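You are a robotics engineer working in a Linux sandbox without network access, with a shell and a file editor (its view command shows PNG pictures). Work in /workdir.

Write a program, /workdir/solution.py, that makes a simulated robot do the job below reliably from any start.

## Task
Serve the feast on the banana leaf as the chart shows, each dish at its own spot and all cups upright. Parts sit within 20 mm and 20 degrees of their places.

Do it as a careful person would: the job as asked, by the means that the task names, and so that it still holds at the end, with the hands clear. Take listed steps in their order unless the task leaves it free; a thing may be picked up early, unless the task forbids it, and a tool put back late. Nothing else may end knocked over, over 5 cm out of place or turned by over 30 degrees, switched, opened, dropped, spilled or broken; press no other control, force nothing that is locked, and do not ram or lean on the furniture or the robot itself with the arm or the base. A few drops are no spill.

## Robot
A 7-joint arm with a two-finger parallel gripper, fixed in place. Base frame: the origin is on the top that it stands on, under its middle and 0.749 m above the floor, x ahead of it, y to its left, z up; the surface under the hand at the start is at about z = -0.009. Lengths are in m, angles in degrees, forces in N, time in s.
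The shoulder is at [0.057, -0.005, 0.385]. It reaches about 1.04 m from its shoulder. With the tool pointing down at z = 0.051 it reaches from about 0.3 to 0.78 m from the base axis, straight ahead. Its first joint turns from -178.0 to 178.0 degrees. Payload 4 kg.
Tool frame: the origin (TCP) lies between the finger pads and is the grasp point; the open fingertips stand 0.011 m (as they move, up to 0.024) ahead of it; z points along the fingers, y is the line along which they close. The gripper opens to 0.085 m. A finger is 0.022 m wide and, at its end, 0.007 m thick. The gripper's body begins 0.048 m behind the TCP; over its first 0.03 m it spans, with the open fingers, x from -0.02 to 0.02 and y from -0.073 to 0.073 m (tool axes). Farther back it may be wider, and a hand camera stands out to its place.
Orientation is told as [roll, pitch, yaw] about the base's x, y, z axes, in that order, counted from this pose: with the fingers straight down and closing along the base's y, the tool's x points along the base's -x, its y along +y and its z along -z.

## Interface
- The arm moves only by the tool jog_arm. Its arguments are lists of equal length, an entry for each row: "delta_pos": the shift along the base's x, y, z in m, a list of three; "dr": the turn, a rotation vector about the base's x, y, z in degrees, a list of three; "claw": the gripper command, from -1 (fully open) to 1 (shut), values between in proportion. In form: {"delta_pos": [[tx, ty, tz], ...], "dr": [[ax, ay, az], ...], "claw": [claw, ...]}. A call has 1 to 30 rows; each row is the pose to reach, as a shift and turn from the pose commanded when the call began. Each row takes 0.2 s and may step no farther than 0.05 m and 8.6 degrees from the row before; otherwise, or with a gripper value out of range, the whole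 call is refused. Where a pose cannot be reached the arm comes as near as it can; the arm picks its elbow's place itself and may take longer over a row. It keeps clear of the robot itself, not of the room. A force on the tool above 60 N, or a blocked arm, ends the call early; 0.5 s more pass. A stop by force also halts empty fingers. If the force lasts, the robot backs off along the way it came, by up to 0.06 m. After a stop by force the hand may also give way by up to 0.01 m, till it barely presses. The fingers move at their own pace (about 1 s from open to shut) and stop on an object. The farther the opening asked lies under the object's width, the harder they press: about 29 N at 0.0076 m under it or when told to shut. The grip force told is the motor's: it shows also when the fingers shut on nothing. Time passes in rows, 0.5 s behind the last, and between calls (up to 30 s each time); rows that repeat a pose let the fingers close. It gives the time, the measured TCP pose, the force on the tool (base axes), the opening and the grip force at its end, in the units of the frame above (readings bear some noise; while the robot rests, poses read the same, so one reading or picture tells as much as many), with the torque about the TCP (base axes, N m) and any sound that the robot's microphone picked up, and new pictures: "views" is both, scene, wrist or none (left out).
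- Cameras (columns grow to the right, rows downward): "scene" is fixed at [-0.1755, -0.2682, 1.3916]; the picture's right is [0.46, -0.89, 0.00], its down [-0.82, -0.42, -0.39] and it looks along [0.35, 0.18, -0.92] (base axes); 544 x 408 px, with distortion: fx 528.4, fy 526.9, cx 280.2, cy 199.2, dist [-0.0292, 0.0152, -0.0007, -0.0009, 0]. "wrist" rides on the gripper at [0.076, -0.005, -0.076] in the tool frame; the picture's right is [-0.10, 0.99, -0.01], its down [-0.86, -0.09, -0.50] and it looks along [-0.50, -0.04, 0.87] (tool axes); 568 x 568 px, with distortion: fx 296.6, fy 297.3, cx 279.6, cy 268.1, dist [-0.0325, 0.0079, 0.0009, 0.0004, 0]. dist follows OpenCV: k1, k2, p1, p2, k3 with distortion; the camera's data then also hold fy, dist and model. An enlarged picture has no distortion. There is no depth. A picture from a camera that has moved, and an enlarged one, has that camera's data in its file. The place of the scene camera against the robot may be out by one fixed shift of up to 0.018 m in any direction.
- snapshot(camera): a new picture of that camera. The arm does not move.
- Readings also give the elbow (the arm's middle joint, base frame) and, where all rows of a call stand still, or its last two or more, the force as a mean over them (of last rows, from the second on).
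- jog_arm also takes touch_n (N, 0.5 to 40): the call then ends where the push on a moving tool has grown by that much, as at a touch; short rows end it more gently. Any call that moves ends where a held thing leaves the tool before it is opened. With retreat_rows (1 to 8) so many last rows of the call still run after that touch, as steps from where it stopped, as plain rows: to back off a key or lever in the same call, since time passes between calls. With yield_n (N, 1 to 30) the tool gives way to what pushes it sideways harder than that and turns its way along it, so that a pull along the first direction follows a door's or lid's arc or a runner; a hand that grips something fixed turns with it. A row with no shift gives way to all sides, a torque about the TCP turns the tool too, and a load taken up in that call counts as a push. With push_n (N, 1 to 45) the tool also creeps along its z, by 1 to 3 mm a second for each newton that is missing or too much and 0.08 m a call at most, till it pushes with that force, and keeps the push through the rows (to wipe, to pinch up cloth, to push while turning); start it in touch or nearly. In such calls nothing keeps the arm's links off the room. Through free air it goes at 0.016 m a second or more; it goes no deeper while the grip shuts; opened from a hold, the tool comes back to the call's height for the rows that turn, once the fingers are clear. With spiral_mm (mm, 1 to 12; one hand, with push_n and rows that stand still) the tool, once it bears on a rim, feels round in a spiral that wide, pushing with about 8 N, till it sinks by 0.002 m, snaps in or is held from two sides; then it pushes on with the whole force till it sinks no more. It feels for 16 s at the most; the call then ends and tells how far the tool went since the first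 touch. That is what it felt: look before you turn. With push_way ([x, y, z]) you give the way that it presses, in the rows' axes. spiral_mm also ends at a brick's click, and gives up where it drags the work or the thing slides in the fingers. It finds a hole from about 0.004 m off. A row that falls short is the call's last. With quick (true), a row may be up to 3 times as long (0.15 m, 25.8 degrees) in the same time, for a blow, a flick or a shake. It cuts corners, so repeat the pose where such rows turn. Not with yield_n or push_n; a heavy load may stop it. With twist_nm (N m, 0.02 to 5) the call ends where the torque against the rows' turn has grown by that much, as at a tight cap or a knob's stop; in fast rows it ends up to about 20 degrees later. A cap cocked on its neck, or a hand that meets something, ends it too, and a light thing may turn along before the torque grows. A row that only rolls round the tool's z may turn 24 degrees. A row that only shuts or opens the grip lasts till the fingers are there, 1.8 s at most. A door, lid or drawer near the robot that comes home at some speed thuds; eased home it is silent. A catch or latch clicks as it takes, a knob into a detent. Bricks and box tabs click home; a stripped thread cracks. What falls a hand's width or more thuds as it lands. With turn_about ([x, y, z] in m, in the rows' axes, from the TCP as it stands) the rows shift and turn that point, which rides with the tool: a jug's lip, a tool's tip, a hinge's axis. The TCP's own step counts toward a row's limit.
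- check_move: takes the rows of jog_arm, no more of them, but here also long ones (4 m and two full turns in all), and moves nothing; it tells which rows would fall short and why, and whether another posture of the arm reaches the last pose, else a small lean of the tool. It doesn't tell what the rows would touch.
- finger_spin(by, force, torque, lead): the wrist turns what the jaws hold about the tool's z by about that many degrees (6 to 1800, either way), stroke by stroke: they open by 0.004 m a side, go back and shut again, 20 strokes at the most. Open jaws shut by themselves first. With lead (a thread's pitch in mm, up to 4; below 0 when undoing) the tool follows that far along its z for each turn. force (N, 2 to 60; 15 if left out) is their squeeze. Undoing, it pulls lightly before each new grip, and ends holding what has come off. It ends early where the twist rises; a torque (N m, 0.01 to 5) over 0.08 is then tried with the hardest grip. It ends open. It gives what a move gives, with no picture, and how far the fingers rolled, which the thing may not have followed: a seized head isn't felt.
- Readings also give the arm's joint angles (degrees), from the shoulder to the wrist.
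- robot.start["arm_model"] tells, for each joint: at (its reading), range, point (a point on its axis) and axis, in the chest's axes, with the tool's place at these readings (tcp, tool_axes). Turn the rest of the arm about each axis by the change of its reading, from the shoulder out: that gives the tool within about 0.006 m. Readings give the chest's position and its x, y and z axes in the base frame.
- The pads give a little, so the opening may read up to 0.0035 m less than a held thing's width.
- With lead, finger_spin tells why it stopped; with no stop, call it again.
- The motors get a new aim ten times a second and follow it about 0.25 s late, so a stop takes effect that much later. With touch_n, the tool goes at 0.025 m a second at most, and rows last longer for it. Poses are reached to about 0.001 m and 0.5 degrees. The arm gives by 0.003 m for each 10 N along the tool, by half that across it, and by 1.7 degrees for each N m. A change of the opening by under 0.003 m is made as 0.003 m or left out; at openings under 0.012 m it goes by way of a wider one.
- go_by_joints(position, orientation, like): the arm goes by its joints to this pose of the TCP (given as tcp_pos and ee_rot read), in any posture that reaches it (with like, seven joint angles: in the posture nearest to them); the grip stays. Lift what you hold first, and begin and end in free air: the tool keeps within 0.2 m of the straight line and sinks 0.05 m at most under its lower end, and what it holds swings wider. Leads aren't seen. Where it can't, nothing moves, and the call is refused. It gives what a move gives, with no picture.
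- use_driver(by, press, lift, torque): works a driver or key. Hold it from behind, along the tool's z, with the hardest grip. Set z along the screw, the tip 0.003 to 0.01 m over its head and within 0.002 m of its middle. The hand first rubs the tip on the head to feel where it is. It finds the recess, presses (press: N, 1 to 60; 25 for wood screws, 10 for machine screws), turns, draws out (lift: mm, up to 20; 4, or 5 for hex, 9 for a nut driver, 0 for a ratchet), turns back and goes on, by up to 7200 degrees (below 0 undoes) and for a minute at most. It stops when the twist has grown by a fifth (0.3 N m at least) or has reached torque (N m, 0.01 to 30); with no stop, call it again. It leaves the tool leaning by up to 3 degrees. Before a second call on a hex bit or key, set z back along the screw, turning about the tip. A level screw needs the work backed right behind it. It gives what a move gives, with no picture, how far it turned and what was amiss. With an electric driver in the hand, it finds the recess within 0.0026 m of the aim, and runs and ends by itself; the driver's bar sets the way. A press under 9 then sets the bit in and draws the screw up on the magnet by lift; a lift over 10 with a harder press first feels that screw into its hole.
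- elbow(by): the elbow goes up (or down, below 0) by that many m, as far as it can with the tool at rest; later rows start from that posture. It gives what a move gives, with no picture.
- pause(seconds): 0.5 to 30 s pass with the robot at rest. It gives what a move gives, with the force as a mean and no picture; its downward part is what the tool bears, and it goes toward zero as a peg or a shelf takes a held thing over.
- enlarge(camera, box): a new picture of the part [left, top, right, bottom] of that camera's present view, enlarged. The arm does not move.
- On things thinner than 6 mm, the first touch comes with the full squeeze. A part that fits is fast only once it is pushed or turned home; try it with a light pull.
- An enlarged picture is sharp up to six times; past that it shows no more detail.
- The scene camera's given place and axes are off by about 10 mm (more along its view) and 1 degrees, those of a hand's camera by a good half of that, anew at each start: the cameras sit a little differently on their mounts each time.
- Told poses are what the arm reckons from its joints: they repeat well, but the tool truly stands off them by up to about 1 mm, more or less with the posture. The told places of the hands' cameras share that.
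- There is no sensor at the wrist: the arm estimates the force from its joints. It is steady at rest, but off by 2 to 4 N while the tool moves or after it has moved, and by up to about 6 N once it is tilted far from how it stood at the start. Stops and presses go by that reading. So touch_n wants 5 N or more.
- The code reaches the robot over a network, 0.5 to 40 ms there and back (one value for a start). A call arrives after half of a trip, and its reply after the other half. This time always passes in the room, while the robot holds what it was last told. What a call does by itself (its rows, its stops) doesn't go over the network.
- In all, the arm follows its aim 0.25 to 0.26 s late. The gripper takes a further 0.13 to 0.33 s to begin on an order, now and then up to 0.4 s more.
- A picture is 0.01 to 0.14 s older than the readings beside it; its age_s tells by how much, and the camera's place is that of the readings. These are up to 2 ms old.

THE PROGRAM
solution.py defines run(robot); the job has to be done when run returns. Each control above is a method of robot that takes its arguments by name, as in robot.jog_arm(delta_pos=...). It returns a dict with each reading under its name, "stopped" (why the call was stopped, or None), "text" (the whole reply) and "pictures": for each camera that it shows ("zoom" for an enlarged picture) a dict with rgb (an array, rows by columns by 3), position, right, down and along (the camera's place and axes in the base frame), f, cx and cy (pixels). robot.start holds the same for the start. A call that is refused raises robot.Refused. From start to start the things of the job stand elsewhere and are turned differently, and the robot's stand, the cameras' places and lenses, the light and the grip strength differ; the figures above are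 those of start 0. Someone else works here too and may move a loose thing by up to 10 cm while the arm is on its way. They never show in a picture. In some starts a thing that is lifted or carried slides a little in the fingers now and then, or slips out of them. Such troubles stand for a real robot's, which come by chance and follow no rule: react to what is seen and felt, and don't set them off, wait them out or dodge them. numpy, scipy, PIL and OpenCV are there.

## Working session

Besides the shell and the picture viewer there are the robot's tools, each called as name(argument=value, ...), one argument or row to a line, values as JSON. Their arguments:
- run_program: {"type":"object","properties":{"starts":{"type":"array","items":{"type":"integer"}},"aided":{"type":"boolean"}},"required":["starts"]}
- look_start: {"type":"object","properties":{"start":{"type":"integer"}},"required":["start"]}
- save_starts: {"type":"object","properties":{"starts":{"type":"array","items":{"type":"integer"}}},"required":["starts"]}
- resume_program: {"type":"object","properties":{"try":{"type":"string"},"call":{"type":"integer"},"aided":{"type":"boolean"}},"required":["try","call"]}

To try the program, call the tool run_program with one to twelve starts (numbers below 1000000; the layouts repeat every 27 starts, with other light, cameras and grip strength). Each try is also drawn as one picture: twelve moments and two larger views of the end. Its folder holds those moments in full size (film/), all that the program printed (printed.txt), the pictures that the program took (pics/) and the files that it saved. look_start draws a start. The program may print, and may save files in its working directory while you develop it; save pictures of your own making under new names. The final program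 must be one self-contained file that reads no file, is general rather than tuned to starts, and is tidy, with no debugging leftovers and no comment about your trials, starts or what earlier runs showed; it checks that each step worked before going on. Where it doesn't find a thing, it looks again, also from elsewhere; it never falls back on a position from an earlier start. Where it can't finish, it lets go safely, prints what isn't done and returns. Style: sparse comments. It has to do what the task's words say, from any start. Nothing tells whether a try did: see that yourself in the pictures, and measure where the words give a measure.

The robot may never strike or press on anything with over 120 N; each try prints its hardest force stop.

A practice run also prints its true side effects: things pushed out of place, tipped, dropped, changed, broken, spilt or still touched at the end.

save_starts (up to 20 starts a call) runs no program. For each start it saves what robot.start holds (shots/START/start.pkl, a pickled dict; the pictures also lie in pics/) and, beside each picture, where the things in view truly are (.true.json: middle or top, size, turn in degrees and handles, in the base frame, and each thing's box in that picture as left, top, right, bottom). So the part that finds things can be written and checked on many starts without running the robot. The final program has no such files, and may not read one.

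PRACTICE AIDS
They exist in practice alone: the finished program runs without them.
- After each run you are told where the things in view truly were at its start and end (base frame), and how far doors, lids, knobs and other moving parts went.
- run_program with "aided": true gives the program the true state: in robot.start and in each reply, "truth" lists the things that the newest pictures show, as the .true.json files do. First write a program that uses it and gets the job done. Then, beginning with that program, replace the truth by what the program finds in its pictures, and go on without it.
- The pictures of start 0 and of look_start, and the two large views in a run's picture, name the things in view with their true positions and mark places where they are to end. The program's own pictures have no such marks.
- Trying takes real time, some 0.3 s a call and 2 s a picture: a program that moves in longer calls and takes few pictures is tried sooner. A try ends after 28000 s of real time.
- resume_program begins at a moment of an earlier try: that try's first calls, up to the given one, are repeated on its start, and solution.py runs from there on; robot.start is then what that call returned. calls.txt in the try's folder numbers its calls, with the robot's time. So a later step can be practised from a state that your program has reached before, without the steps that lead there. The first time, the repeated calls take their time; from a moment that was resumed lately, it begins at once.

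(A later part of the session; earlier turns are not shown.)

run_program(
  starts=[540,541,544,545,546,550,551,552,555,556,557,558],
  aided=false,
)

```text
start 540: the program ran to its end; ended at 895 s after 425 calls; force stops 0; side effects: none; picture: runs/039_start540/film.png
truly, at the start (base frame, m): thoran cup middle [0.361, -0.402, 0.018], turned -25.0 degrees; curd relish cup middle [0.334, 0.279, 0.018], turned 165.0 degrees; beetroot relish cup middle [0.418, 0.195, 0.018], turned 64.0 degrees; avial cup middle [0.307, 0.215, 0.018], turned 159.0 degrees; fried bean cup middle [0.261, -0.225, 0.02], turned 45.0 degrees; pumpkin curry cup middle [0.561, -0.325, 0.018], turned 74.0 degrees; ginger pickle cup middle [0.446, -0.408, 0.015], turned 33.0 degrees; mango pickle cup middle [0.335, -0.301, 0.015], turned -33.0 degrees; lime pickle cup middle [0.194, 0.327, 0.015], turned 23.0 degrees; jaggery payasam tumbler middle [0.482, 0.395, 0.031], turned -11.0 degrees; milk payasam tumbler middle [0.473, -0.502, 0.031], turned -56.0 degrees; red rice mound middle [0.359, 0.076, 0.023], turned 17.0 degrees; red rice mound middle [0.459, 0.268, 0.021], turned 72.0 degrees; small pappadam middle [0.237, -0.491, 0.012], turned 124.0 degrees; rice fritter middle [0.455, 0.081, 0.019], turned 75.0 degrees; jaggery banana chunk middle [0.357, 0.137, 0.014], turned -22.0 degrees
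truly, at the end (base frame, m): thoran cup middle [0.459, -0.163, 0.02], turned 1.0 degrees; curd relish cup middle [0.452, -0.03, 0.02], turned 122.0 degrees; beetroot relish cup middle [0.456, -0.096, 0.02], turned -23.0 degrees; avial cup middle [0.463, -0.23, 0.02], turned 76.0 degrees; fried bean cup middle [0.391, -0.168, 0.02], turned 68.0 degrees; pumpkin curry cup middle [0.395, -0.233, 0.02], turned 45.0 degrees; ginger pickle cup middle [0.426, 0.087, 0.017], turned 95.0 degrees; mango pickle cup middle [0.45, 0.032, 0.017], turned 17.0 degrees; lime pickle cup middle [0.392, 0.029, 0.017], turned -43.0 degrees; jaggery payasam tumbler middle [0.286, -0.238, 0.033], turned -106.0 degrees; milk payasam tumbler middle [0.282, -0.172, 0.033], turned -47.0 degrees; red rice mound middle [0.301, -0.025, 0.023], turned -12.0 degrees; red rice mound middle [0.304, -0.096, 0.023], turned -25.0 degrees; small pappadam middle [0.278, 0.045, 0.014], turned -154.0 degrees; rice fritter middle [0.382, -0.066, 0.019], turned 47.0 degrees; jaggery banana chunk middle [0.383, 0.125, 0.014], turned 4.0 degrees
The feast is served.

start 541: the program ran to its end; ended at 1074 s after 495 calls; force stops 0; side effects: none; picture: runs/039_start541/film.png
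truly, at the start (base frame, m): thoran cup middle [0.257, -0.3, 0.023], turned 129.0 degrees; curd relish cup middle [0.415, 0.243, 0.025], turned -131.0 degrees; beetroot relish cup middle [0.565, -0.195, 0.023], turned -19.0 degrees; avial cup middle [0.302, 0.307, 0.023], turned -33.0 degrees; fried bean cup middle [0.497, 0.426, 0.023], turned -77.0 degrees; pumpkin curry cup middle [0.465, -0.345, 0.023], turned 126.0 degrees; ginger pickle cup middle [0.256, 0.418, 0.02], turned 33.0 degrees; mango pickle cup middle [0.323, -0.147, 0.022], turned -59.0 degrees; lime pickle cup middle [0.365, -0.331, 0.02], turned 141.0 degrees; jaggery payasam tumbler middle [0.341, 0.39, 0.036], turned 66.0 degrees; milk payasam tumbler middle [0.116, -0.163, 0.019], turned -84.0 degrees; red rice mound middle [0.206, 0.302, 0.026], turned -76.0 degrees; red rice mound middle [0.383, 0.137, 0.028], turned -15.0 degrees; small pappadam middle [0.248, -0.217, 0.018], turned -140.0 degrees; rice fritter middle [0.334, 0.235, 0.024], turned -35.0 degrees; jaggery banana chunk middle [0.452, 0.519, 0.006], turned 38.0 degrees
truly, at the end (base frame, m): thoran cup middle [0.455, -0.056, 0.025], turned -152.0 degrees; curd relish cup middle [0.449, 0.071, 0.025], turned -153.0 degrees; beetroot relish cup middle [0.452, 0.006, 0.025], turned -53.0 degrees; avial cup middle [0.456, -0.12, 0.025], turned -104.0 degrees; fried bean cup middle [0.388, -0.057, 0.025], turned -131.0 degrees; pumpkin curry cup middle [0.39, -0.123, 0.025], turned 161.0 degrees; ginger pickle cup middle [0.429, 0.185, 0.022], turned -4.0 degrees; mango pickle cup middle [0.448, 0.132, 0.022], turned -19.0 degrees; lime pickle cup middle [0.395, 0.13, 0.022], turned -154.0 degrees; jaggery payasam tumbler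 middle [0.285, -0.126, 0.037], turned -25.0 degrees; milk payasam tumbler middle [0.283, -0.06, 0.037], turned -18.0 degrees; red rice mound middle [0.303, 0.078, 0.028], turned -123.0 degrees; red rice mound middle [0.307, 0.012, 0.028], turned -34.0 degrees; small pappadam middle [0.284, 0.149, 0.02], turned -48.0 degrees; rice fritter middle [0.381, 0.039, 0.024], turned -66.0 degrees; jaggery banana chunk middle [0.387, 0.224, 0.019], turned 0.0 degrees
The feast is served.

start 544: the program ran to its end; ended at 866 s after 388 calls; force stops 0; side effects: none; picture: runs/039_start544/film.png
truly, at the start (base frame, m): thoran cup middle [0.189, 0.482, 0.022], turned 174.0 degrees; curd relish cup middle [0.357, -0.064, 0.022], turned -45.0 degrees; beetroot relish cup middle [0.048, 0.484, 0.022], turned 137.0 degrees; avial cup middle [0.28, -0.017, 0.022], turned -164.0 degrees; fried bean cup middle [0.517, -0.081, 0.022], turned -20.0 degrees; pumpkin curry cup middle [0.103, 0.406, 0.022], turned -171.0 degrees; ginger pickle cup middle [0.46, -0.007, 0.02], turned -162.0 degrees; mango pickle cup middle [0.593, 0.021, 0.02], turned -123.0 degrees; lime pickle cup middle [0.031, 0.389, 0.02], turned -23.0 degrees; jaggery payasam tumbler middle [0.14, 0.299, 0.036], turned -146.0 degrees; milk payasam tumbler middle [0.513, -0.214, 0.035], turned 57.0 degrees; red rice mound middle [0.241, 0.149, 0.028], turned 141.0 degrees; red rice mound middle [0.057, 0.326, 0.026], turned -143.0 degrees; small pappadam middle [0.618, 0.145, 0.017], turned -114.0 degrees; jaggery banana chunk middle [0.194, 0.328, 0.019], turned -144.0 degrees; jaggery banana chunk middle [0.667, 0.063, 0.017], turned -31.0 degrees
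truly, at the end (base frame, m): thoran cup middle [0.425, 0.194, 0.024], turned 154.0 degrees; curd relish cup middle [0.326, 0.27, 0.024], turned 12.0 degrees; beetroot relish cup middle [0.375, 0.229, 0.024], turned 82.0 degrees; avial cup middle [0.474, 0.153, 0.024], turned -79.0 degrees; fried bean cup middle [0.383, 0.143, 0.024], turned 19.0 degrees; pumpkin curry cup middle [0.433, 0.105, 0.024], turned 129.0 degrees; ginger pickle cup middle [0.227, 0.323, 0.021], turned -104.0 degrees; mango pickle cup middle [0.279, 0.307, 0.021], turned -72.0 degrees; lime pickle cup middle [0.245, 0.263, 0.021], turned -50.0 degrees; jaggery payasam tumbler middle [0.37, 0.025, 0.036], turned 138.0 degrees; milk payasam tumbler middle [0.32, 0.064, 0.036], turned 88.0 degrees; red rice mound middle [0.226, 0.162, 0.028], turned 141.0 degrees; red rice mound middle [0.281, 0.124, 0.028], turned 156.0 degrees; small pappadam middle [0.165, 0.193, 0.019], turned -61.0 degrees; rice fritter middle [0.305, 0.197, 0.023], turned -11.0 degrees; jaggery banana chunk middle [0.171, 0.315, 0.019], turned -126.0 degrees
The feast is served.

start 545: the program ran to its end; ended at 985 s after 471 calls; force stops 0; side effects: none; picture: runs/039_start545/film.png
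truly, at the start (base frame, m): thoran cup middle [0.123, 0.365, 0.023], turned -103.0 degrees; curd relish cup middle [0.241, 0.421, 0.023], turned -167.0 degrees; beetroot relish cup middle [0.277, -0.077, 0.021], turned -34.0 degrees; avial cup middle [0.153, 0.56, 0.021], turned 1.0 degrees; fried bean cup middle [0.037, 0.458, 0.021], turned 80.0 degrees; pumpkin curry cup middle [0.57, 0.148, 0.021], turned 4.0 degrees; ginger pickle cup middle [-0.042, 0.373, 0.018], turned -119.0 degrees; mango pickle cup middle [0.364, 0.03, 0.02], turned 0.0 degrees; lime pickle cup middle [0.592, -0.02, 0.018], turned 117.0 degrees; jaggery payasam tumbler middle [0.218, 0.318, 0.037], turned 15.0 degrees; milk payasam tumbler middle [0.433, 0.13, 0.037], turned 77.0 degrees; red rice mound middle [0.08, 0.522, 0.025], turned -176.0 degrees; red rice mound middle [0.476, -0.08, 0.025], turned -152.0 degrees; small pappadam middle [0.439, -0.203, 0.016], turned -157.0 degrees; rice fritter middle [-0.084, 0.398, 0.02], turned 60.0 degrees; jaggery banana chunk middle [0.007, 0.538, 0.015], turned 161.0 degrees
truly, at the end (base frame, m): thoran cup middle [0.416, 0.202, 0.023], turned -175.0 degrees; curd relish cup middle [0.332, 0.31, 0.023], turned -166.0 degrees; beetroot relish cup middle [0.373, 0.254, 0.023], turned 100.0 degrees; avial cup middle [0.458, 0.147, 0.023], turned -101.0 degrees; fried bean cup middle [0.36, 0.157, 0.023], turned 27.0 degrees; pumpkin curry cup middle [0.403, 0.103, 0.023], turned -19.0 degrees; ginger pickle cup middle [0.237, 0.395, 0.02], turned -146.0 degrees; mango pickle cup middle [0.292, 0.36, 0.02], turned 49.0 degrees; lime pickle cup middle [0.243, 0.323, 0.02], turned 141.0 degrees; jaggery payasam tumbler middle [0.313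, 0.032, 0.037], turned -35.0 degrees; milk payasam tumbler middle [0.27, 0.087, 0.037], turned 90.0 degrees; red rice mound middle [0.198, 0.222, 0.027], turned 150.0 degrees; red rice mound middle [0.243, 0.167, 0.027], turned -98.0 degrees; small pappadam middle [0.137, 0.27, 0.018], turned -63.0 degrees; rice fritter middle [0.29, 0.235, 0.022], turned 22.0 degrees; jaggery banana chunk middle [0.177, 0.402, 0.017], turned 129.0 degrees
The feast is served.

start 546: the program ran to its end; ended at 1054 s after 460 calls; force stops 0; side effects: none; picture: runs/039_start546/film.png
truly, at the start (base frame, m): thoran cup middle [0.425, 0.088, 0.02], turned 123.0 degrees; curd relish cup middle [0.614, 0.121, 0.019], turned -109.0 degrees; beetroot relish cup middle [0.254, -0.461, 0.019], turned -124.0 degrees; avial cup middle [0.57, 0.016, 0.019], turned -138.0 degrees; fried bean cup middle [0.072, -0.338, 0.019], turned 62.0 degrees; pumpkin curry cup middle [0.048, -0.175, 0.019], turned 118.0 degrees; ginger pickle cup middle [0.509, 0.114, 0.016], turned -69.0 degrees; mango pickle cup middle [0.155, -0.222, 0.018], turned -119.0 degrees; lime pickle cup middle [0.472, 0.263, 0.016], turned 123.0 degrees; jaggery payasam tumbler middle [0.619, 0.184, 0.031], turned -146.0 degrees; milk payasam tumbler middle [0.276, -0.306, 0.033], turned 57.0 degrees; red rice mound middle [0.344, -0.041, 0.024], turned -45.0 degrees; red rice mound middle [0.425, -0.076, 0.024], turned -22.0 degrees; small pappadam middle [0.076, -0.466, 0.013], turned -129.0 degrees; rice fritter middle [0.173, -0.395, 0.018], turned 110.0 degrees; jaggery banana chunk middle [0.681, 0.121, 0.013], turned 81.0 degrees
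truly, at the end (base frame, m): thoran cup middle [0.335, -0.248, 0.021], turned 68.0 degrees; curd relish cup middle [0.417, -0.149, 0.021], turned -141.0 degrees; beetroot relish cup middle [0.376, -0.199, 0.021], turned -88.0 degrees; avial cup middle [0.295, -0.298, 0.021], turned 166.0 degrees; fried bean cup middle [0.282, -0.206, 0.021], turned 109.0 degrees; pumpkin curry cup middle [0.241, -0.256, 0.021], turned 123.0 degrees; ginger pickle cup middle [0.476, -0.047, 0.018], turned -88.0 degrees; mango pickle cup middle [0.455, -0.102, 0.018], turned -70.0 degrees; lime pickle cup middle [0.412, -0.066, 0.018], turned 75.0 degrees; jaggery payasam tumbler middle [0.159, -0.189, 0.033], turned 135.0 degrees; milk payasam tumbler middle [0.2, -0.138, 0.033], turned 120.0 degrees; red rice mound middle [0.31, -0.044, 0.024], turned -46.0 degrees; red rice mound middle [0.267, -0.097, 0.024], turned -35.0 degrees; small pappadam middle [0.341, 0.022, 0.015], turned -37.0 degrees; rice fritter middle [0.341, -0.127, 0.02], turned -142.0 degrees; jaggery banana chunk middle [0.469, 0.011, 0.015], turned 49.0 degrees
The feast is served.

start 550: the program ran to its end; ended at 860 s after 385 calls; force stops 0; side effects: none; picture: runs/039_start550/film.png
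truly, at the start (base frame, m): thoran cup middle [0.336, 0.298, 0.018], turned 5.0 degrees; curd relish cup middle [0.427, 0.294, 0.018], turned 175.0 degrees; beetroot relish cup middle [0.262, 0.345, 0.017], turned 33.0 degrees; avial cup middle [0.389, 0.43, 0.017], turned -90.0 degrees; fried bean cup middle [0.553, -0.213, 0.017], turned -37.0 degrees; pumpkin curry cup middle [0.199, -0.144, 0.017], turned -57.0 degrees; ginger pickle cup middle [0.465, -0.33, 0.014], turned 47.0 degrees; mango pickle cup middle [0.363, 0.476, 0.014], turned -164.0 degrees; lime pickle cup middle [0.257, 0.455, 0.014], turned 107.0 degrees; jaggery payasam tumbler middle [0.416, 0.48, 0.029], turned -45.0 degrees; milk payasam tumbler middle [0.266, -0.046, 0.03], turned 151.0 degrees; red rice mound middle [0.339, -0.269, 0.02], turned 165.0 degrees; red rice mound middle [0.534, 0.451, 0.02], turned -169.0 degrees; rice fritter middle [0.317, -0.175, 0.016], turned 159.0 degrees; jaggery banana chunk middle [0.499, 0.328, 0.011], turned -25.0 degrees; jaggery banana chunk middle [0.235, -0.31, 0.011], turned -67.0 degrees
truly, at the end (base frame, m): thoran cup middle [0.45, -0.003, 0.018], turned -50.0 degrees; curd relish cup middle [0.454, 0.12, 0.018], turned 150.0 degrees; beetroot relish cup middle [0.452, 0.06, 0.018], turned -11.0 degrees; avial cup middle [0.451, -0.062, 0.018], turned -117.0 degrees; fried bean cup middle [0.39, 0.0, 0.018], turned -8.0 degrees; pumpkin curry cup middle [0.387, -0.062, 0.018], turned 34.0 degrees; ginger pickle cup middle [0.438, 0.229, 0.016], turned 118.0 degrees; mango pickle cup middle [0.454, 0.178, 0.016], turned 167.0 degrees; lime pickle cup middle [0.403, 0.179, 0.016], turned 64.0 degrees; jaggery payasam tumbler middle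 [0.288, -0.059, 0.03], turned -108.0 degrees; milk payasam tumbler middle [0.289, 0.0, 0.03], turned 166.0 degrees; red rice mound middle [0.314, 0.071, 0.022], turned -133.0 degrees; red rice mound middle [0.314, 0.134, 0.022], turned 173.0 degrees; small pappadam middle [0.299, 0.201, 0.013], turned -111.0 degrees; rice fritter middle [0.387, 0.092, 0.017], turned -142.0 degrees; jaggery banana chunk middle [0.399, 0.267, 0.013], turned 88.0 degrees
The feast is served.

start 551: the program ran to its end; ended at 843 s after 384 calls; force stops 0; side effects: none; picture: runs/039_start551/film.png
truly, at the start (base frame, m): thoran cup middle [0.337, 0.516, 0.019], turned 55.0 degrees; curd relish cup middle [0.422, 0.527, 0.018], turned -84.0 degrees; beetroot relish cup middle [0.503, 0.036, 0.017], turned 162.0 degrees; avial cup middle [0.443, 0.609, 0.017], turned -151.0 degrees; fried bean cup middle [0.283, 0.17, 0.019], turned -38.0 degrees; pumpkin curry cup middle [0.299, -0.052, 0.017], turned -53.0 degrees; ginger pickle cup middle [0.195, 0.705, 0.003], turned 110.0 degrees; mango pickle cup middle [0.291, 0.057, 0.014], turned -168.0 degrees; lime pickle cup middle [0.463, -0.045, 0.014], turned 118.0 degrees; jaggery payasam tumbler middle [0.557, 0.621, 0.03], turned 158.0 degrees; milk payasam tumbler middle [0.474, -0.127, 0.03], turned 83.0 degrees; red rice mound middle [0.354, 0.32, 0.022], turned -178.0 degrees; red rice mound middle [0.322, 0.621, 0.02], turned -7.0 degrees; small pappadam middle [0.27, -0.136, 0.003], turned -3.0 degrees; rice fritter middle [0.498, 0.688, 0.016], turned 131.0 degrees; jaggery banana chunk middle [0.508, 0.517, 0.011], turned 106.0 degrees
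truly, at the end (base frame, m): thoran cup middle [0.461, 0.187, 0.019], turned 51.0 degrees; curd relish cup middle [0.471, 0.321, 0.019], turned -93.0 degrees; beetroot relish cup middle [0.466, 0.255, 0.019], turned -150.0 degrees; avial cup middle [0.453, 0.12, 0.019], turned -179.0 degrees; fried bean cup middle [0.39, 0.194, 0.019], turned -42.0 degrees; pumpkin curry cup middle [0.383, 0.126, 0.019], turned 32.0 degrees; ginger pickle cup middle [0.461, 0.445, 0.016], turned 80.0 degrees; mango pickle cup middle [0.478, 0.386, 0.016], turned -85.0 degrees; lime pickle cup middle [0.419, 0.391, 0.016], turned 169.0 degrees; jaggery payasam tumbler middle [0.273, 0.136, 0.032], turned 35.0 degrees; milk payasam tumbler middle [0.279, 0.203, 0.032], turned 140.0 degrees; red rice mound middle [0.311, 0.278, 0.022], turned 179.0 degrees; red rice mound middle [0.318, 0.35, 0.022], turned -17.0 degrees; small pappadam middle [0.306, 0.423, 0.013], turned 33.0 degrees; rice fritter middle [0.394, 0.296, 0.018], turned 22.0 degrees; jaggery banana chunk middle [0.423, 0.489, 0.013], turned 85.0 degrees
The feast is served.

start 552: the program ran to its end; ended at 815 s after 371 calls; force stops 0; side effects: none; picture: runs/039_start552/film.png
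truly, at the start (base frame, m): thoran cup middle [0.186, 0.49, 0.025], turned -107.0 degrees; curd relish cup middle [0.668, 0.003, 0.025], turned -130.0 degrees; beetroot relish cup middle [0.551, -0.177, 0.025], turned 74.0 degrees; avial cup middle [0.128, 0.357, 0.025], turned 144.0 degrees; fried bean cup middle [0.421, -0.178, 0.025], turned -124.0 degrees; pumpkin curry cup middle [0.126, 0.271, 0.025], turned 43.0 degrees; ginger pickle cup middle [0.058, 0.294, 0.022], turned 64.0 degrees; mango pickle cup middle [0.453, -0.018, 0.024], turned -63.0 degrees; lime pickle cup middle [0.025, 0.404, 0.022], turned 97.0 degrees; jaggery payasam tumbler middle [0.263, 0.411, 0.037], turned -116.0 degrees; milk payasam tumbler middle [0.517, 0.093, 0.039], turned 73.0 degrees; red rice mound middle [0.344, 0.129, 0.03], turned -90.0 degrees; red rice mound middle [0.33, 0.244, 0.03], turned -154.0 degrees; small pappadam middle [0.306, -0.064, 0.02], turned -27.0 degrees; rice fritter middle [0.651, -0.075, 0.024], turned 104.0 degrees; jaggery banana chunk middle [0.162, 0.239, 0.019], turned 64.0 degrees
truly, at the end (base frame, m): thoran cup middle [0.483, 0.123, 0.026], turned -170.0 degrees; curd relish cup middle [0.395, 0.21, 0.026], turned -86.0 degrees; beetroot relish cup middle [0.439, 0.167, 0.026], turned 114.0 degrees; avial cup middle [0.528, 0.08, 0.026], turned 75.0 degrees; fried bean cup middle [0.441, 0.076, 0.026], turned -83.0 degrees; pumpkin curry cup middle [0.483, 0.033, 0.026], turned -31.0 degrees; ginger pickle cup middle [0.302, 0.275, 0.024], turned 15.0 degrees; mango pickle cup middle [0.354, 0.249, 0.024], turned -22.0 degrees; lime pickle cup middle [0.314, 0.213, 0.024], turned 48.0 degrees; jaggery payasam tumbler middle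 [0.409, -0.04, 0.039], turned -125.0 degrees; milk payasam tumbler middle [0.367, 0.002, 0.039], turned 69.0 degrees; red rice mound middle [0.332, 0.07, 0.03], turned -102.0 degrees; red rice mound middle [0.285, 0.115, 0.03], turned -167.0 degrees; small pappadam middle [0.225, 0.152, 0.021], turned 28.0 degrees; rice fritter middle [0.368, 0.14, 0.026], turned 135.0 degrees; jaggery banana chunk middle [0.247, 0.273, 0.021], turned 135.0 degrees
The feast is served.

start 555: the program ran to its end; ended at 980 s after 422 calls; force stops 0; side effects: none; picture: runs/039_start555/film.png
truly, at the start (base frame, m): thoran cup middle [0.158, 0.333, 0.021], turned 115.0 degrees; curd relish cup middle [0.474, -0.112, 0.019], turned -143.0 degrees; beetroot relish cup middle [0.456, 0.089, 0.021], turned -139.0 degrees; avial cup middle [0.263, -0.07, 0.019], turned -43.0 degrees; fried bean cup middle [0.381, -0.172, 0.019], turned -159.0 degrees; pumpkin curry cup middle [0.176, 0.427, 0.019], turned 109.0 degrees; mango pickle cup middle [0.381, 0.017, 0.018], turned -76.0 degrees; lime pickle cup middle [0.054, 0.316, 0.016], turned -101.0 degrees; jaggery payasam tumbler middle [0.155, 0.558, 0.031], turned 141.0 degrees; milk payasam tumbler middle [0.415, -0.235, 0.031], turned 107.0 degrees; red rice mound middle [0.268, 0.49, 0.022], turned 159.0 degrees; red rice mound middle [0.115, 0.624, 0.018], turned 63.0 degrees; small pappadam middle [0.075, 0.516, 0.014], turned -54.0 degrees; rice fritter middle [0.524, -0.056, 0.018], turned 126.0 degrees; jaggery banana chunk middle [0.0, 0.337, 0.013], turned 120.0 degrees; jaggery banana chunk middle [0.284, -0.129, 0.003], turned -58.0 degrees
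truly, at the end (base frame, m): thoran cup middle [0.429, 0.161, 0.021], turned 68.0 degrees; curd relish cup middle [0.351, 0.259, 0.021], turned -89.0 degrees; beetroot relish cup middle [0.39, 0.209, 0.021], turned -124.0 degrees; avial cup middle [0.466, 0.115, 0.021], turned -81.0 degrees; fried bean cup middle [0.379, 0.123, 0.021], turned -125.0 degrees; pumpkin curry cup middle [0.416, 0.075, 0.021], turned 53.0 degrees; ginger pickle cup middle [0.27, 0.332, 0.018], turned 135.0 degrees; mango pickle cup middle [0.316, 0.302, 0.018], turned -34.0 degrees; lime pickle cup middle [0.273, 0.268, 0.018], turned -164.0 degrees; jaggery payasam tumbler middle [0.339, 0.011, 0.033], turned 63.0 degrees; milk payasam tumbler middle [0.299, 0.058, 0.033], turned 164.0 degrees; red rice mound middle [0.274, 0.128, 0.024], turned 107.0 degrees; red rice mound middle [0.234, 0.179, 0.024], turned 82.0 degrees; small pappadam middle [0.179, 0.22, 0.016], turned -54.0 degrees; rice fritter middle [0.317, 0.192, 0.02], turned -180.0 degrees; jaggery banana chunk middle [0.214, 0.337, 0.015], turned 129.0 degrees
The feast is served.

start 556: the program ran to its end; ended at 977 s after 432 calls; force stops 0; side effects: none; picture: runs/039_start556/film.png
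truly, at the start (base frame, m): thoran cup middle [0.219, -0.314, 0.02], turned -77.0 degrees; curd relish cup middle [0.53, -0.327, 0.02], turned 118.0 degrees; beetroot relish cup middle [0.373, 0.262, 0.02], turned -172.0 degrees; avial cup middle [0.268, 0.183, 0.02], turned -88.0 degrees; fried bean cup middle [0.256, 0.277, 0.02], turned -97.0 degrees; pumpkin curry cup middle [0.351, 0.189, 0.02], turned 50.0 degrees; ginger pickle cup middle [0.326, -0.333, 0.018], turned 29.0 degrees; mango pickle cup middle [0.15, 0.227, 0.018], turned 75.0 degrees; lime pickle cup middle [0.106, 0.299, 0.018], turned -11.0 degrees; jaggery payasam tumbler middle [0.406, -0.514, 0.033], turned 69.0 degrees; milk payasam tumbler middle [0.189, 0.319, 0.033], turned -146.0 degrees; red rice mound middle [0.321, -0.475, 0.024], turned -33.0 degrees; red rice mound middle [0.45, 0.232, 0.024], turned 157.0 degrees; small pappadam middle [0.306, -0.25, 0.017], turned -46.0 degrees; rice fritter middle [0.436, -0.375, 0.019], turned -124.0 degrees; jaggery banana chunk middle [0.223, 0.158, 0.015], turned -165.0 degrees
truly, at the end (base frame, m): thoran cup middle [0.431, -0.168, 0.022], turned -31.0 degrees; curd relish cup middle [0.419, -0.044, 0.022], turned 153.0 degrees; beetroot relish cup middle [0.425, -0.105, 0.022], turned 135.0 degrees; avial cup middle [0.436, -0.232, 0.022], turned -159.0 degrees; fried bean cup middle [0.366, -0.174, 0.022], turned 179.0 degrees; pumpkin curry cup middle [0.372, -0.237, 0.022], turned -25.0 degrees; ginger pickle cup middle [0.391, 0.066, 0.019], turned 58.0 degrees; mango pickle cup middle [0.415, 0.014, 0.019], turned 85.0 degrees; lime pickle cup middle [0.359, 0.009, 0.019], turned -38.0 degrees; jaggery payasam tumbler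 middle [0.269, -0.246, 0.035], turned 80.0 degrees; milk payasam tumbler middle [0.264, -0.182, 0.035], turned 111.0 degrees; red rice mound middle [0.281, -0.11, 0.026], turned 51.0 degrees; red rice mound middle [0.275, -0.044, 0.026], turned 112.0 degrees; small pappadam middle [0.253, 0.022, 0.017], turned 5.0 degrees; rice fritter middle [0.354, -0.081, 0.021], turned -95.0 degrees; jaggery banana chunk middle [0.35, 0.1, 0.017], turned 95.0 degrees
Looking again: the chart could not be read.
The feast is served.

start 557: the program ran to its end; ended at 840 s after 399 calls; force stops 0; side effects: none; picture: runs/039_start557/film.png
truly, at the start (base frame, m): thoran cup middle [0.384, 0.247, 0.024], turned 123.0 degrees; curd relish cup middle [0.457, 0.295, 0.024], turned 136.0 degrees; beetroot relish cup middle [0.347, 0.333, 0.024], turned -86.0 degrees; avial cup middle [0.269, -0.503, 0.018], turned -69.0 degrees; fried bean cup middle [0.128, -0.317, 0.018], turned -88.0 degrees; pumpkin curry cup middle [0.49, -0.358, 0.024], turned 159.0 degrees; ginger pickle cup middle [0.502, 0.226, 0.021], turned 74.0 degrees; mango pickle cup middle [0.34, -0.369, 0.021], turned 51.0 degrees; lime pickle cup middle [0.178, 0.321, 0.021], turned -2.0 degrees; jaggery payasam tumbler middle [0.395, 0.054, 0.039], turned -18.0 degrees; milk payasam tumbler middle [0.429, -0.52, 0.025], turned -60.0 degrees; red rice mound middle [0.353, 0.146, 0.029], turned -121.0 degrees; red rice mound middle [0.249, 0.203, 0.027], turned -54.0 degrees; small pappadam middle [0.235, -0.213, 0.02], turned 67.0 degrees; rice fritter middle [0.278, -0.324, 0.023], turned 52.0 degrees; jaggery banana chunk middle [0.277, 0.32, 0.018], turned -105.0 degrees
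truly, at the end (base frame, m): thoran cup middle [0.44, -0.15, 0.026], turned 59.0 degrees; curd relish cup middle [0.438, -0.015, 0.026], turned 100.0 degrees; beetroot relish cup middle [0.438, -0.082, 0.026], turned -143.0 degrees; avial cup middle [0.439, -0.217, 0.026], turned -28.0 degrees; fried bean cup middle [0.371, -0.15, 0.026], turned -41.0 degrees; pumpkin curry cup middle [0.371, -0.218, 0.026], turned 166.0 degrees; ginger pickle cup middle [0.419, 0.103, 0.023], turned 60.0 degrees; mango pickle cup middle [0.439, 0.047, 0.023], turned 98.0 degrees; lime pickle cup middle [0.38, 0.046, 0.023], turned -57.0 degrees; jaggery payasam tumbler middle [0.26, -0.218, 0.039], turned -69.0 degrees; milk payasam tumbler middle [0.26, -0.151, 0.039], turned 9.0 degrees; red rice mound middle [0.285, -0.075, 0.029], turned -163.0 degrees; red rice mound middle [0.284, -0.002, 0.029], turned -93.0 degrees; small pappadam middle [0.266, 0.068, 0.02], turned 130.0 degrees; rice fritter middle [0.366, -0.049, 0.025], turned 97.0 degrees; jaggery banana chunk middle [0.376, 0.144, 0.02], turned -89.0 degrees
The feast is served.

start 558: the program ran to its end; ended at 822 s after 370 calls; force stops 0; side effects: none; picture: runs/039_start558/film.png
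truly, at the start (base frame, m): thoran cup middle [0.319, 0.664, 0.023], turned 141.0 degrees; curd relish cup middle [0.179, 0.071, 0.023], turned -29.0 degrees; beetroot relish cup middle [0.475, 0.515, 0.023], turned -44.0 degrees; avial cup middle [0.37, 0.519, 0.023], turned -94.0 degrees; fried bean cup middle [0.299, 0.537, 0.023], turned 165.0 degrees; pumpkin curry cup middle [0.245, -0.12, 0.023], turned 8.0 degrees; ginger pickle cup middle [0.169, 0.607, 0.02], turned -177.0 degrees; mango pickle cup middle [0.257, -0.001, 0.02], turned -168.0 degrees; lime pickle cup middle [0.384, -0.061, 0.02], turned -133.0 degrees; jaggery payasam tumbler middle [0.432, 0.413, 0.037], turned 80.0 degrees; milk payasam tumbler middle [0.333, -0.173, 0.035], turned -108.0 degrees; red rice mound middle [0.432, 0.596, 0.026], turned -8.0 degrees; red rice mound middle [0.506, -0.06, 0.026], turned 116.0 degrees; small pappadam middle [0.276, 0.136, 0.019], turned -80.0 degrees; rice fritter middle [0.363, 0.383, 0.024], turned 23.0 degrees; jaggery banana chunk middle [0.151, 0.55, 0.017], turned -108.0 degrees
truly, at the end (base frame, m): thoran cup middle [0.421, 0.151, 0.025], turned 99.0 degrees; curd relish cup middle [0.427, 0.273, 0.025], turned -143.0 degrees; beetroot relish cup middle [0.425, 0.212, 0.025], turned -77.0 degrees; avial cup middle [0.418, 0.091, 0.025], turned -134.0 degrees; fried bean cup middle [0.359, 0.153, 0.025], turned 131.0 degrees; pumpkin curry cup middle [0.355, 0.091, 0.025], turned 66.0 degrees; ginger pickle cup middle [0.414, 0.383, 0.022], turned 167.0 degrees; mango pickle cup middle [0.43, 0.331, 0.022], turned -38.0 degrees; lime pickle cup middle [0.377, 0.333, 0.022], turned -90.0 degrees; jaggery payasam tumbler middle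 [0.254, 0.097, 0.037], turned -54.0 degrees; milk payasam tumbler middle [0.256, 0.159, 0.037], turned -43.0 degrees; red rice mound middle [0.285, 0.292, 0.028], turned -13.0 degrees; red rice mound middle [0.282, 0.226, 0.028], turned 168.0 degrees; small pappadam middle [0.272, 0.359, 0.019], turned -53.0 degrees; rice fritter middle [0.358, 0.246, 0.024], turned 5.0 degrees; jaggery banana chunk middle [0.376, 0.423, 0.019], turned 177.0 degrees
The feast is served.
```

```bash
cd /workdir && cmp solution.py tmp/final_039.py && ls runs | tail -30 && ls runs/039_start540
```

```text
037_start240
037_start241
037_start271
037_start272
037_start276
037_start284
038_start271
038_start272
038_start276
038_start278
038_start284
038_start299
038_start304
038_start306
038_start310
038_start311
038_start321
038_start322
039_start540
039_start541
039_start544
039_start545
039_start546
039_start550
039_start551
039_start552
039_start555
039_start556
039_start557
039_start558
calls.txt
film
film.png
pics
printed.txt
solution.py
```

```bash
cd /workdir && for d in runs/039_start*; do echo "== $d $(wc -l < $d/calls.txt)"; cat $d/printed.txt | cut -c1-200 | head -8; done
```

```text
== runs/039_start540 425
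The feast is served.
== runs/039_start541 495
The feast is served.
== runs/039_start544 388
The feast is served.
== runs/039_start545 471
The feast is served.
== runs/039_start546 460
The feast is served.
== runs/039_start550 385
The feast is served.
== runs/039_start551 383
The feast is served.
== runs/039_start552 371
The feast is served.
== runs/039_start555 422
The feast is served.
== runs/039_start556 432
Looking again: the chart could not be read.
The feast is served.
== runs/039_start557 399
The feast is served.
== runs/039_start558 370
The feast is served.
```

```bash
cd /workdir; python3 -c "
from PIL import Image
im=Image.open('runs/039_start540/film.png');print(im.size)"; ls runs/039_start540/film; ls runs/039_start540/pics | tail -5; sed -n 1,30p runs/039_start540/calls.txt | cut -c1-220; cat ev.py
```

```text
(1280, 1000)
00_0s.png
01_28s.png
02_66s.png
03_95s.png
04_155s.png
05_218s.png
06_274s.png
07_386s.png
08_484s.png
09_604s.png
10_831s.png
11_895s.png
468_wrist.png
471_wrist.json
471_wrist.png
473_wrist.json
473_wrist.png
1 1.5 s jog_arm
2 2.5 s jog_arm
3 10.9 s go_by_joints
4 11.8 s jog_arm
5 12.5 s jog_arm
6 14.0 s jog_arm
7 14.7 s jog_arm
8 16.3 s jog_arm
9 17.0 s jog_arm
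10 18.5 s jog_arm
11 19.2 s jog_arm
12 20.8 s jog_arm
13 21.5 s jog_arm
14 23.0 s jog_arm
15 23.7 s jog_arm
16 28.4 s jog_arm
17 29.1 s jog_arm
18 34.8 s jog_arm
19 35.5 s jog_arm
20 40.9 s jog_arm
21 41.6 s jog_arm
22 47.4 s jog_arm
23 48.1 s jog_arm
24 54.1 s jog_arm
25 54.8 s jog_arm
26 60.2 s jog_arm
27 61.0 s jog_arm
28 66.1 s jog_arm
29 66.8 s jog_arm
30 71.2 s jog_arm
import sys,glob,pickle,re,os,numpy as np
from collections import Counter
KEY={'thoran':'thoran','curd':'curd','beet':'beet','avial':'avial','fried bean':'beans','pumpkin':'pumpkin','ginger':'ginger','mango':'mango','lime':'lime','jaggery pay':'jaggery payasam','milk':'milk payasam','mound':'rice','papp':'pappadam','fritter':'fritter','chunk':'chunk','small banana':'banana'}
def nm(t): return next((v for k,v in KEY.items() if k in t['name']),None)
for run in sorted(sum((glob.glob('/workdir/runs/%s*'%p) for p in sys.argv[1:]),[])):
    L=pickle.load(open(run+'/log.pkl','rb'));txt=open(run+'/dev.txt').read()
    C=Counter(re.findall(r'PICK FAILED|SLIPPED|BACK|CARRY STOP|TRAVEL STOPPED|recover|resurvey|no route|parked at|held',txt))
    print(os.path.basename(run),len(L),'calls',[r['t'] for _,_,r in L if 't' in r][-1],'s',dict(C))
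    if not os.path.exists(run+'/end.pkl'): print('   NO END');continue
    E=pickle.load(open(run+'/end.pkl','rb'))
    last=max(int(m) for m in re.findall(r'\[(\d+) \d+s\] (?:feel|held)',txt) or [0])
    T=[t for _,_,r in L[last+2:] for t in r.get('truth') or []]
    out=[]
    for name,goal,frame,lost in E['dishes']:
        per={'chunk':90,'banana':360}.get(name);gy=np.degrees(np.arctan2(goal[1,0],goal[0,0]))
        c=[t for t in T if nm(t)==name and (name not in ('chunk','rice') or lost or np.hypot(*(t['centre'][:2]-frame[:2,3]))<0.015)]
        if c:
            t=min(c,key=lambda t:np.hypot(*(t['centre'][:2]-goal[:2,3])));p,tilt,yaw=t['centre'],t['tilt'],t['yaw']
        elif lost: out.append((999,0,0,name+' LOST'));continue
        else: p,tilt,yaw=frame[:3,3],np.degrees(np.arccos(min(1,frame[2,2]))),np.degrees(np.arctan2(frame[1,0],frame[0,0]));name+='*'
        out.append((1000*np.hypot(*(p[:2]-goal[:2,3])),tilt,abs((yaw-gy+per/2)%per-per/2) if per else 0,name))
    print('   ',' | '.join('%s %.1f %s'%(w,m[k],m[3]) for k,w in enumerate(('mm','tilt','yaw')) for m in [max(out,key=lambda o:o[k])]),'|',open(run+'/printed.txt').read().strip()[-100:])
```

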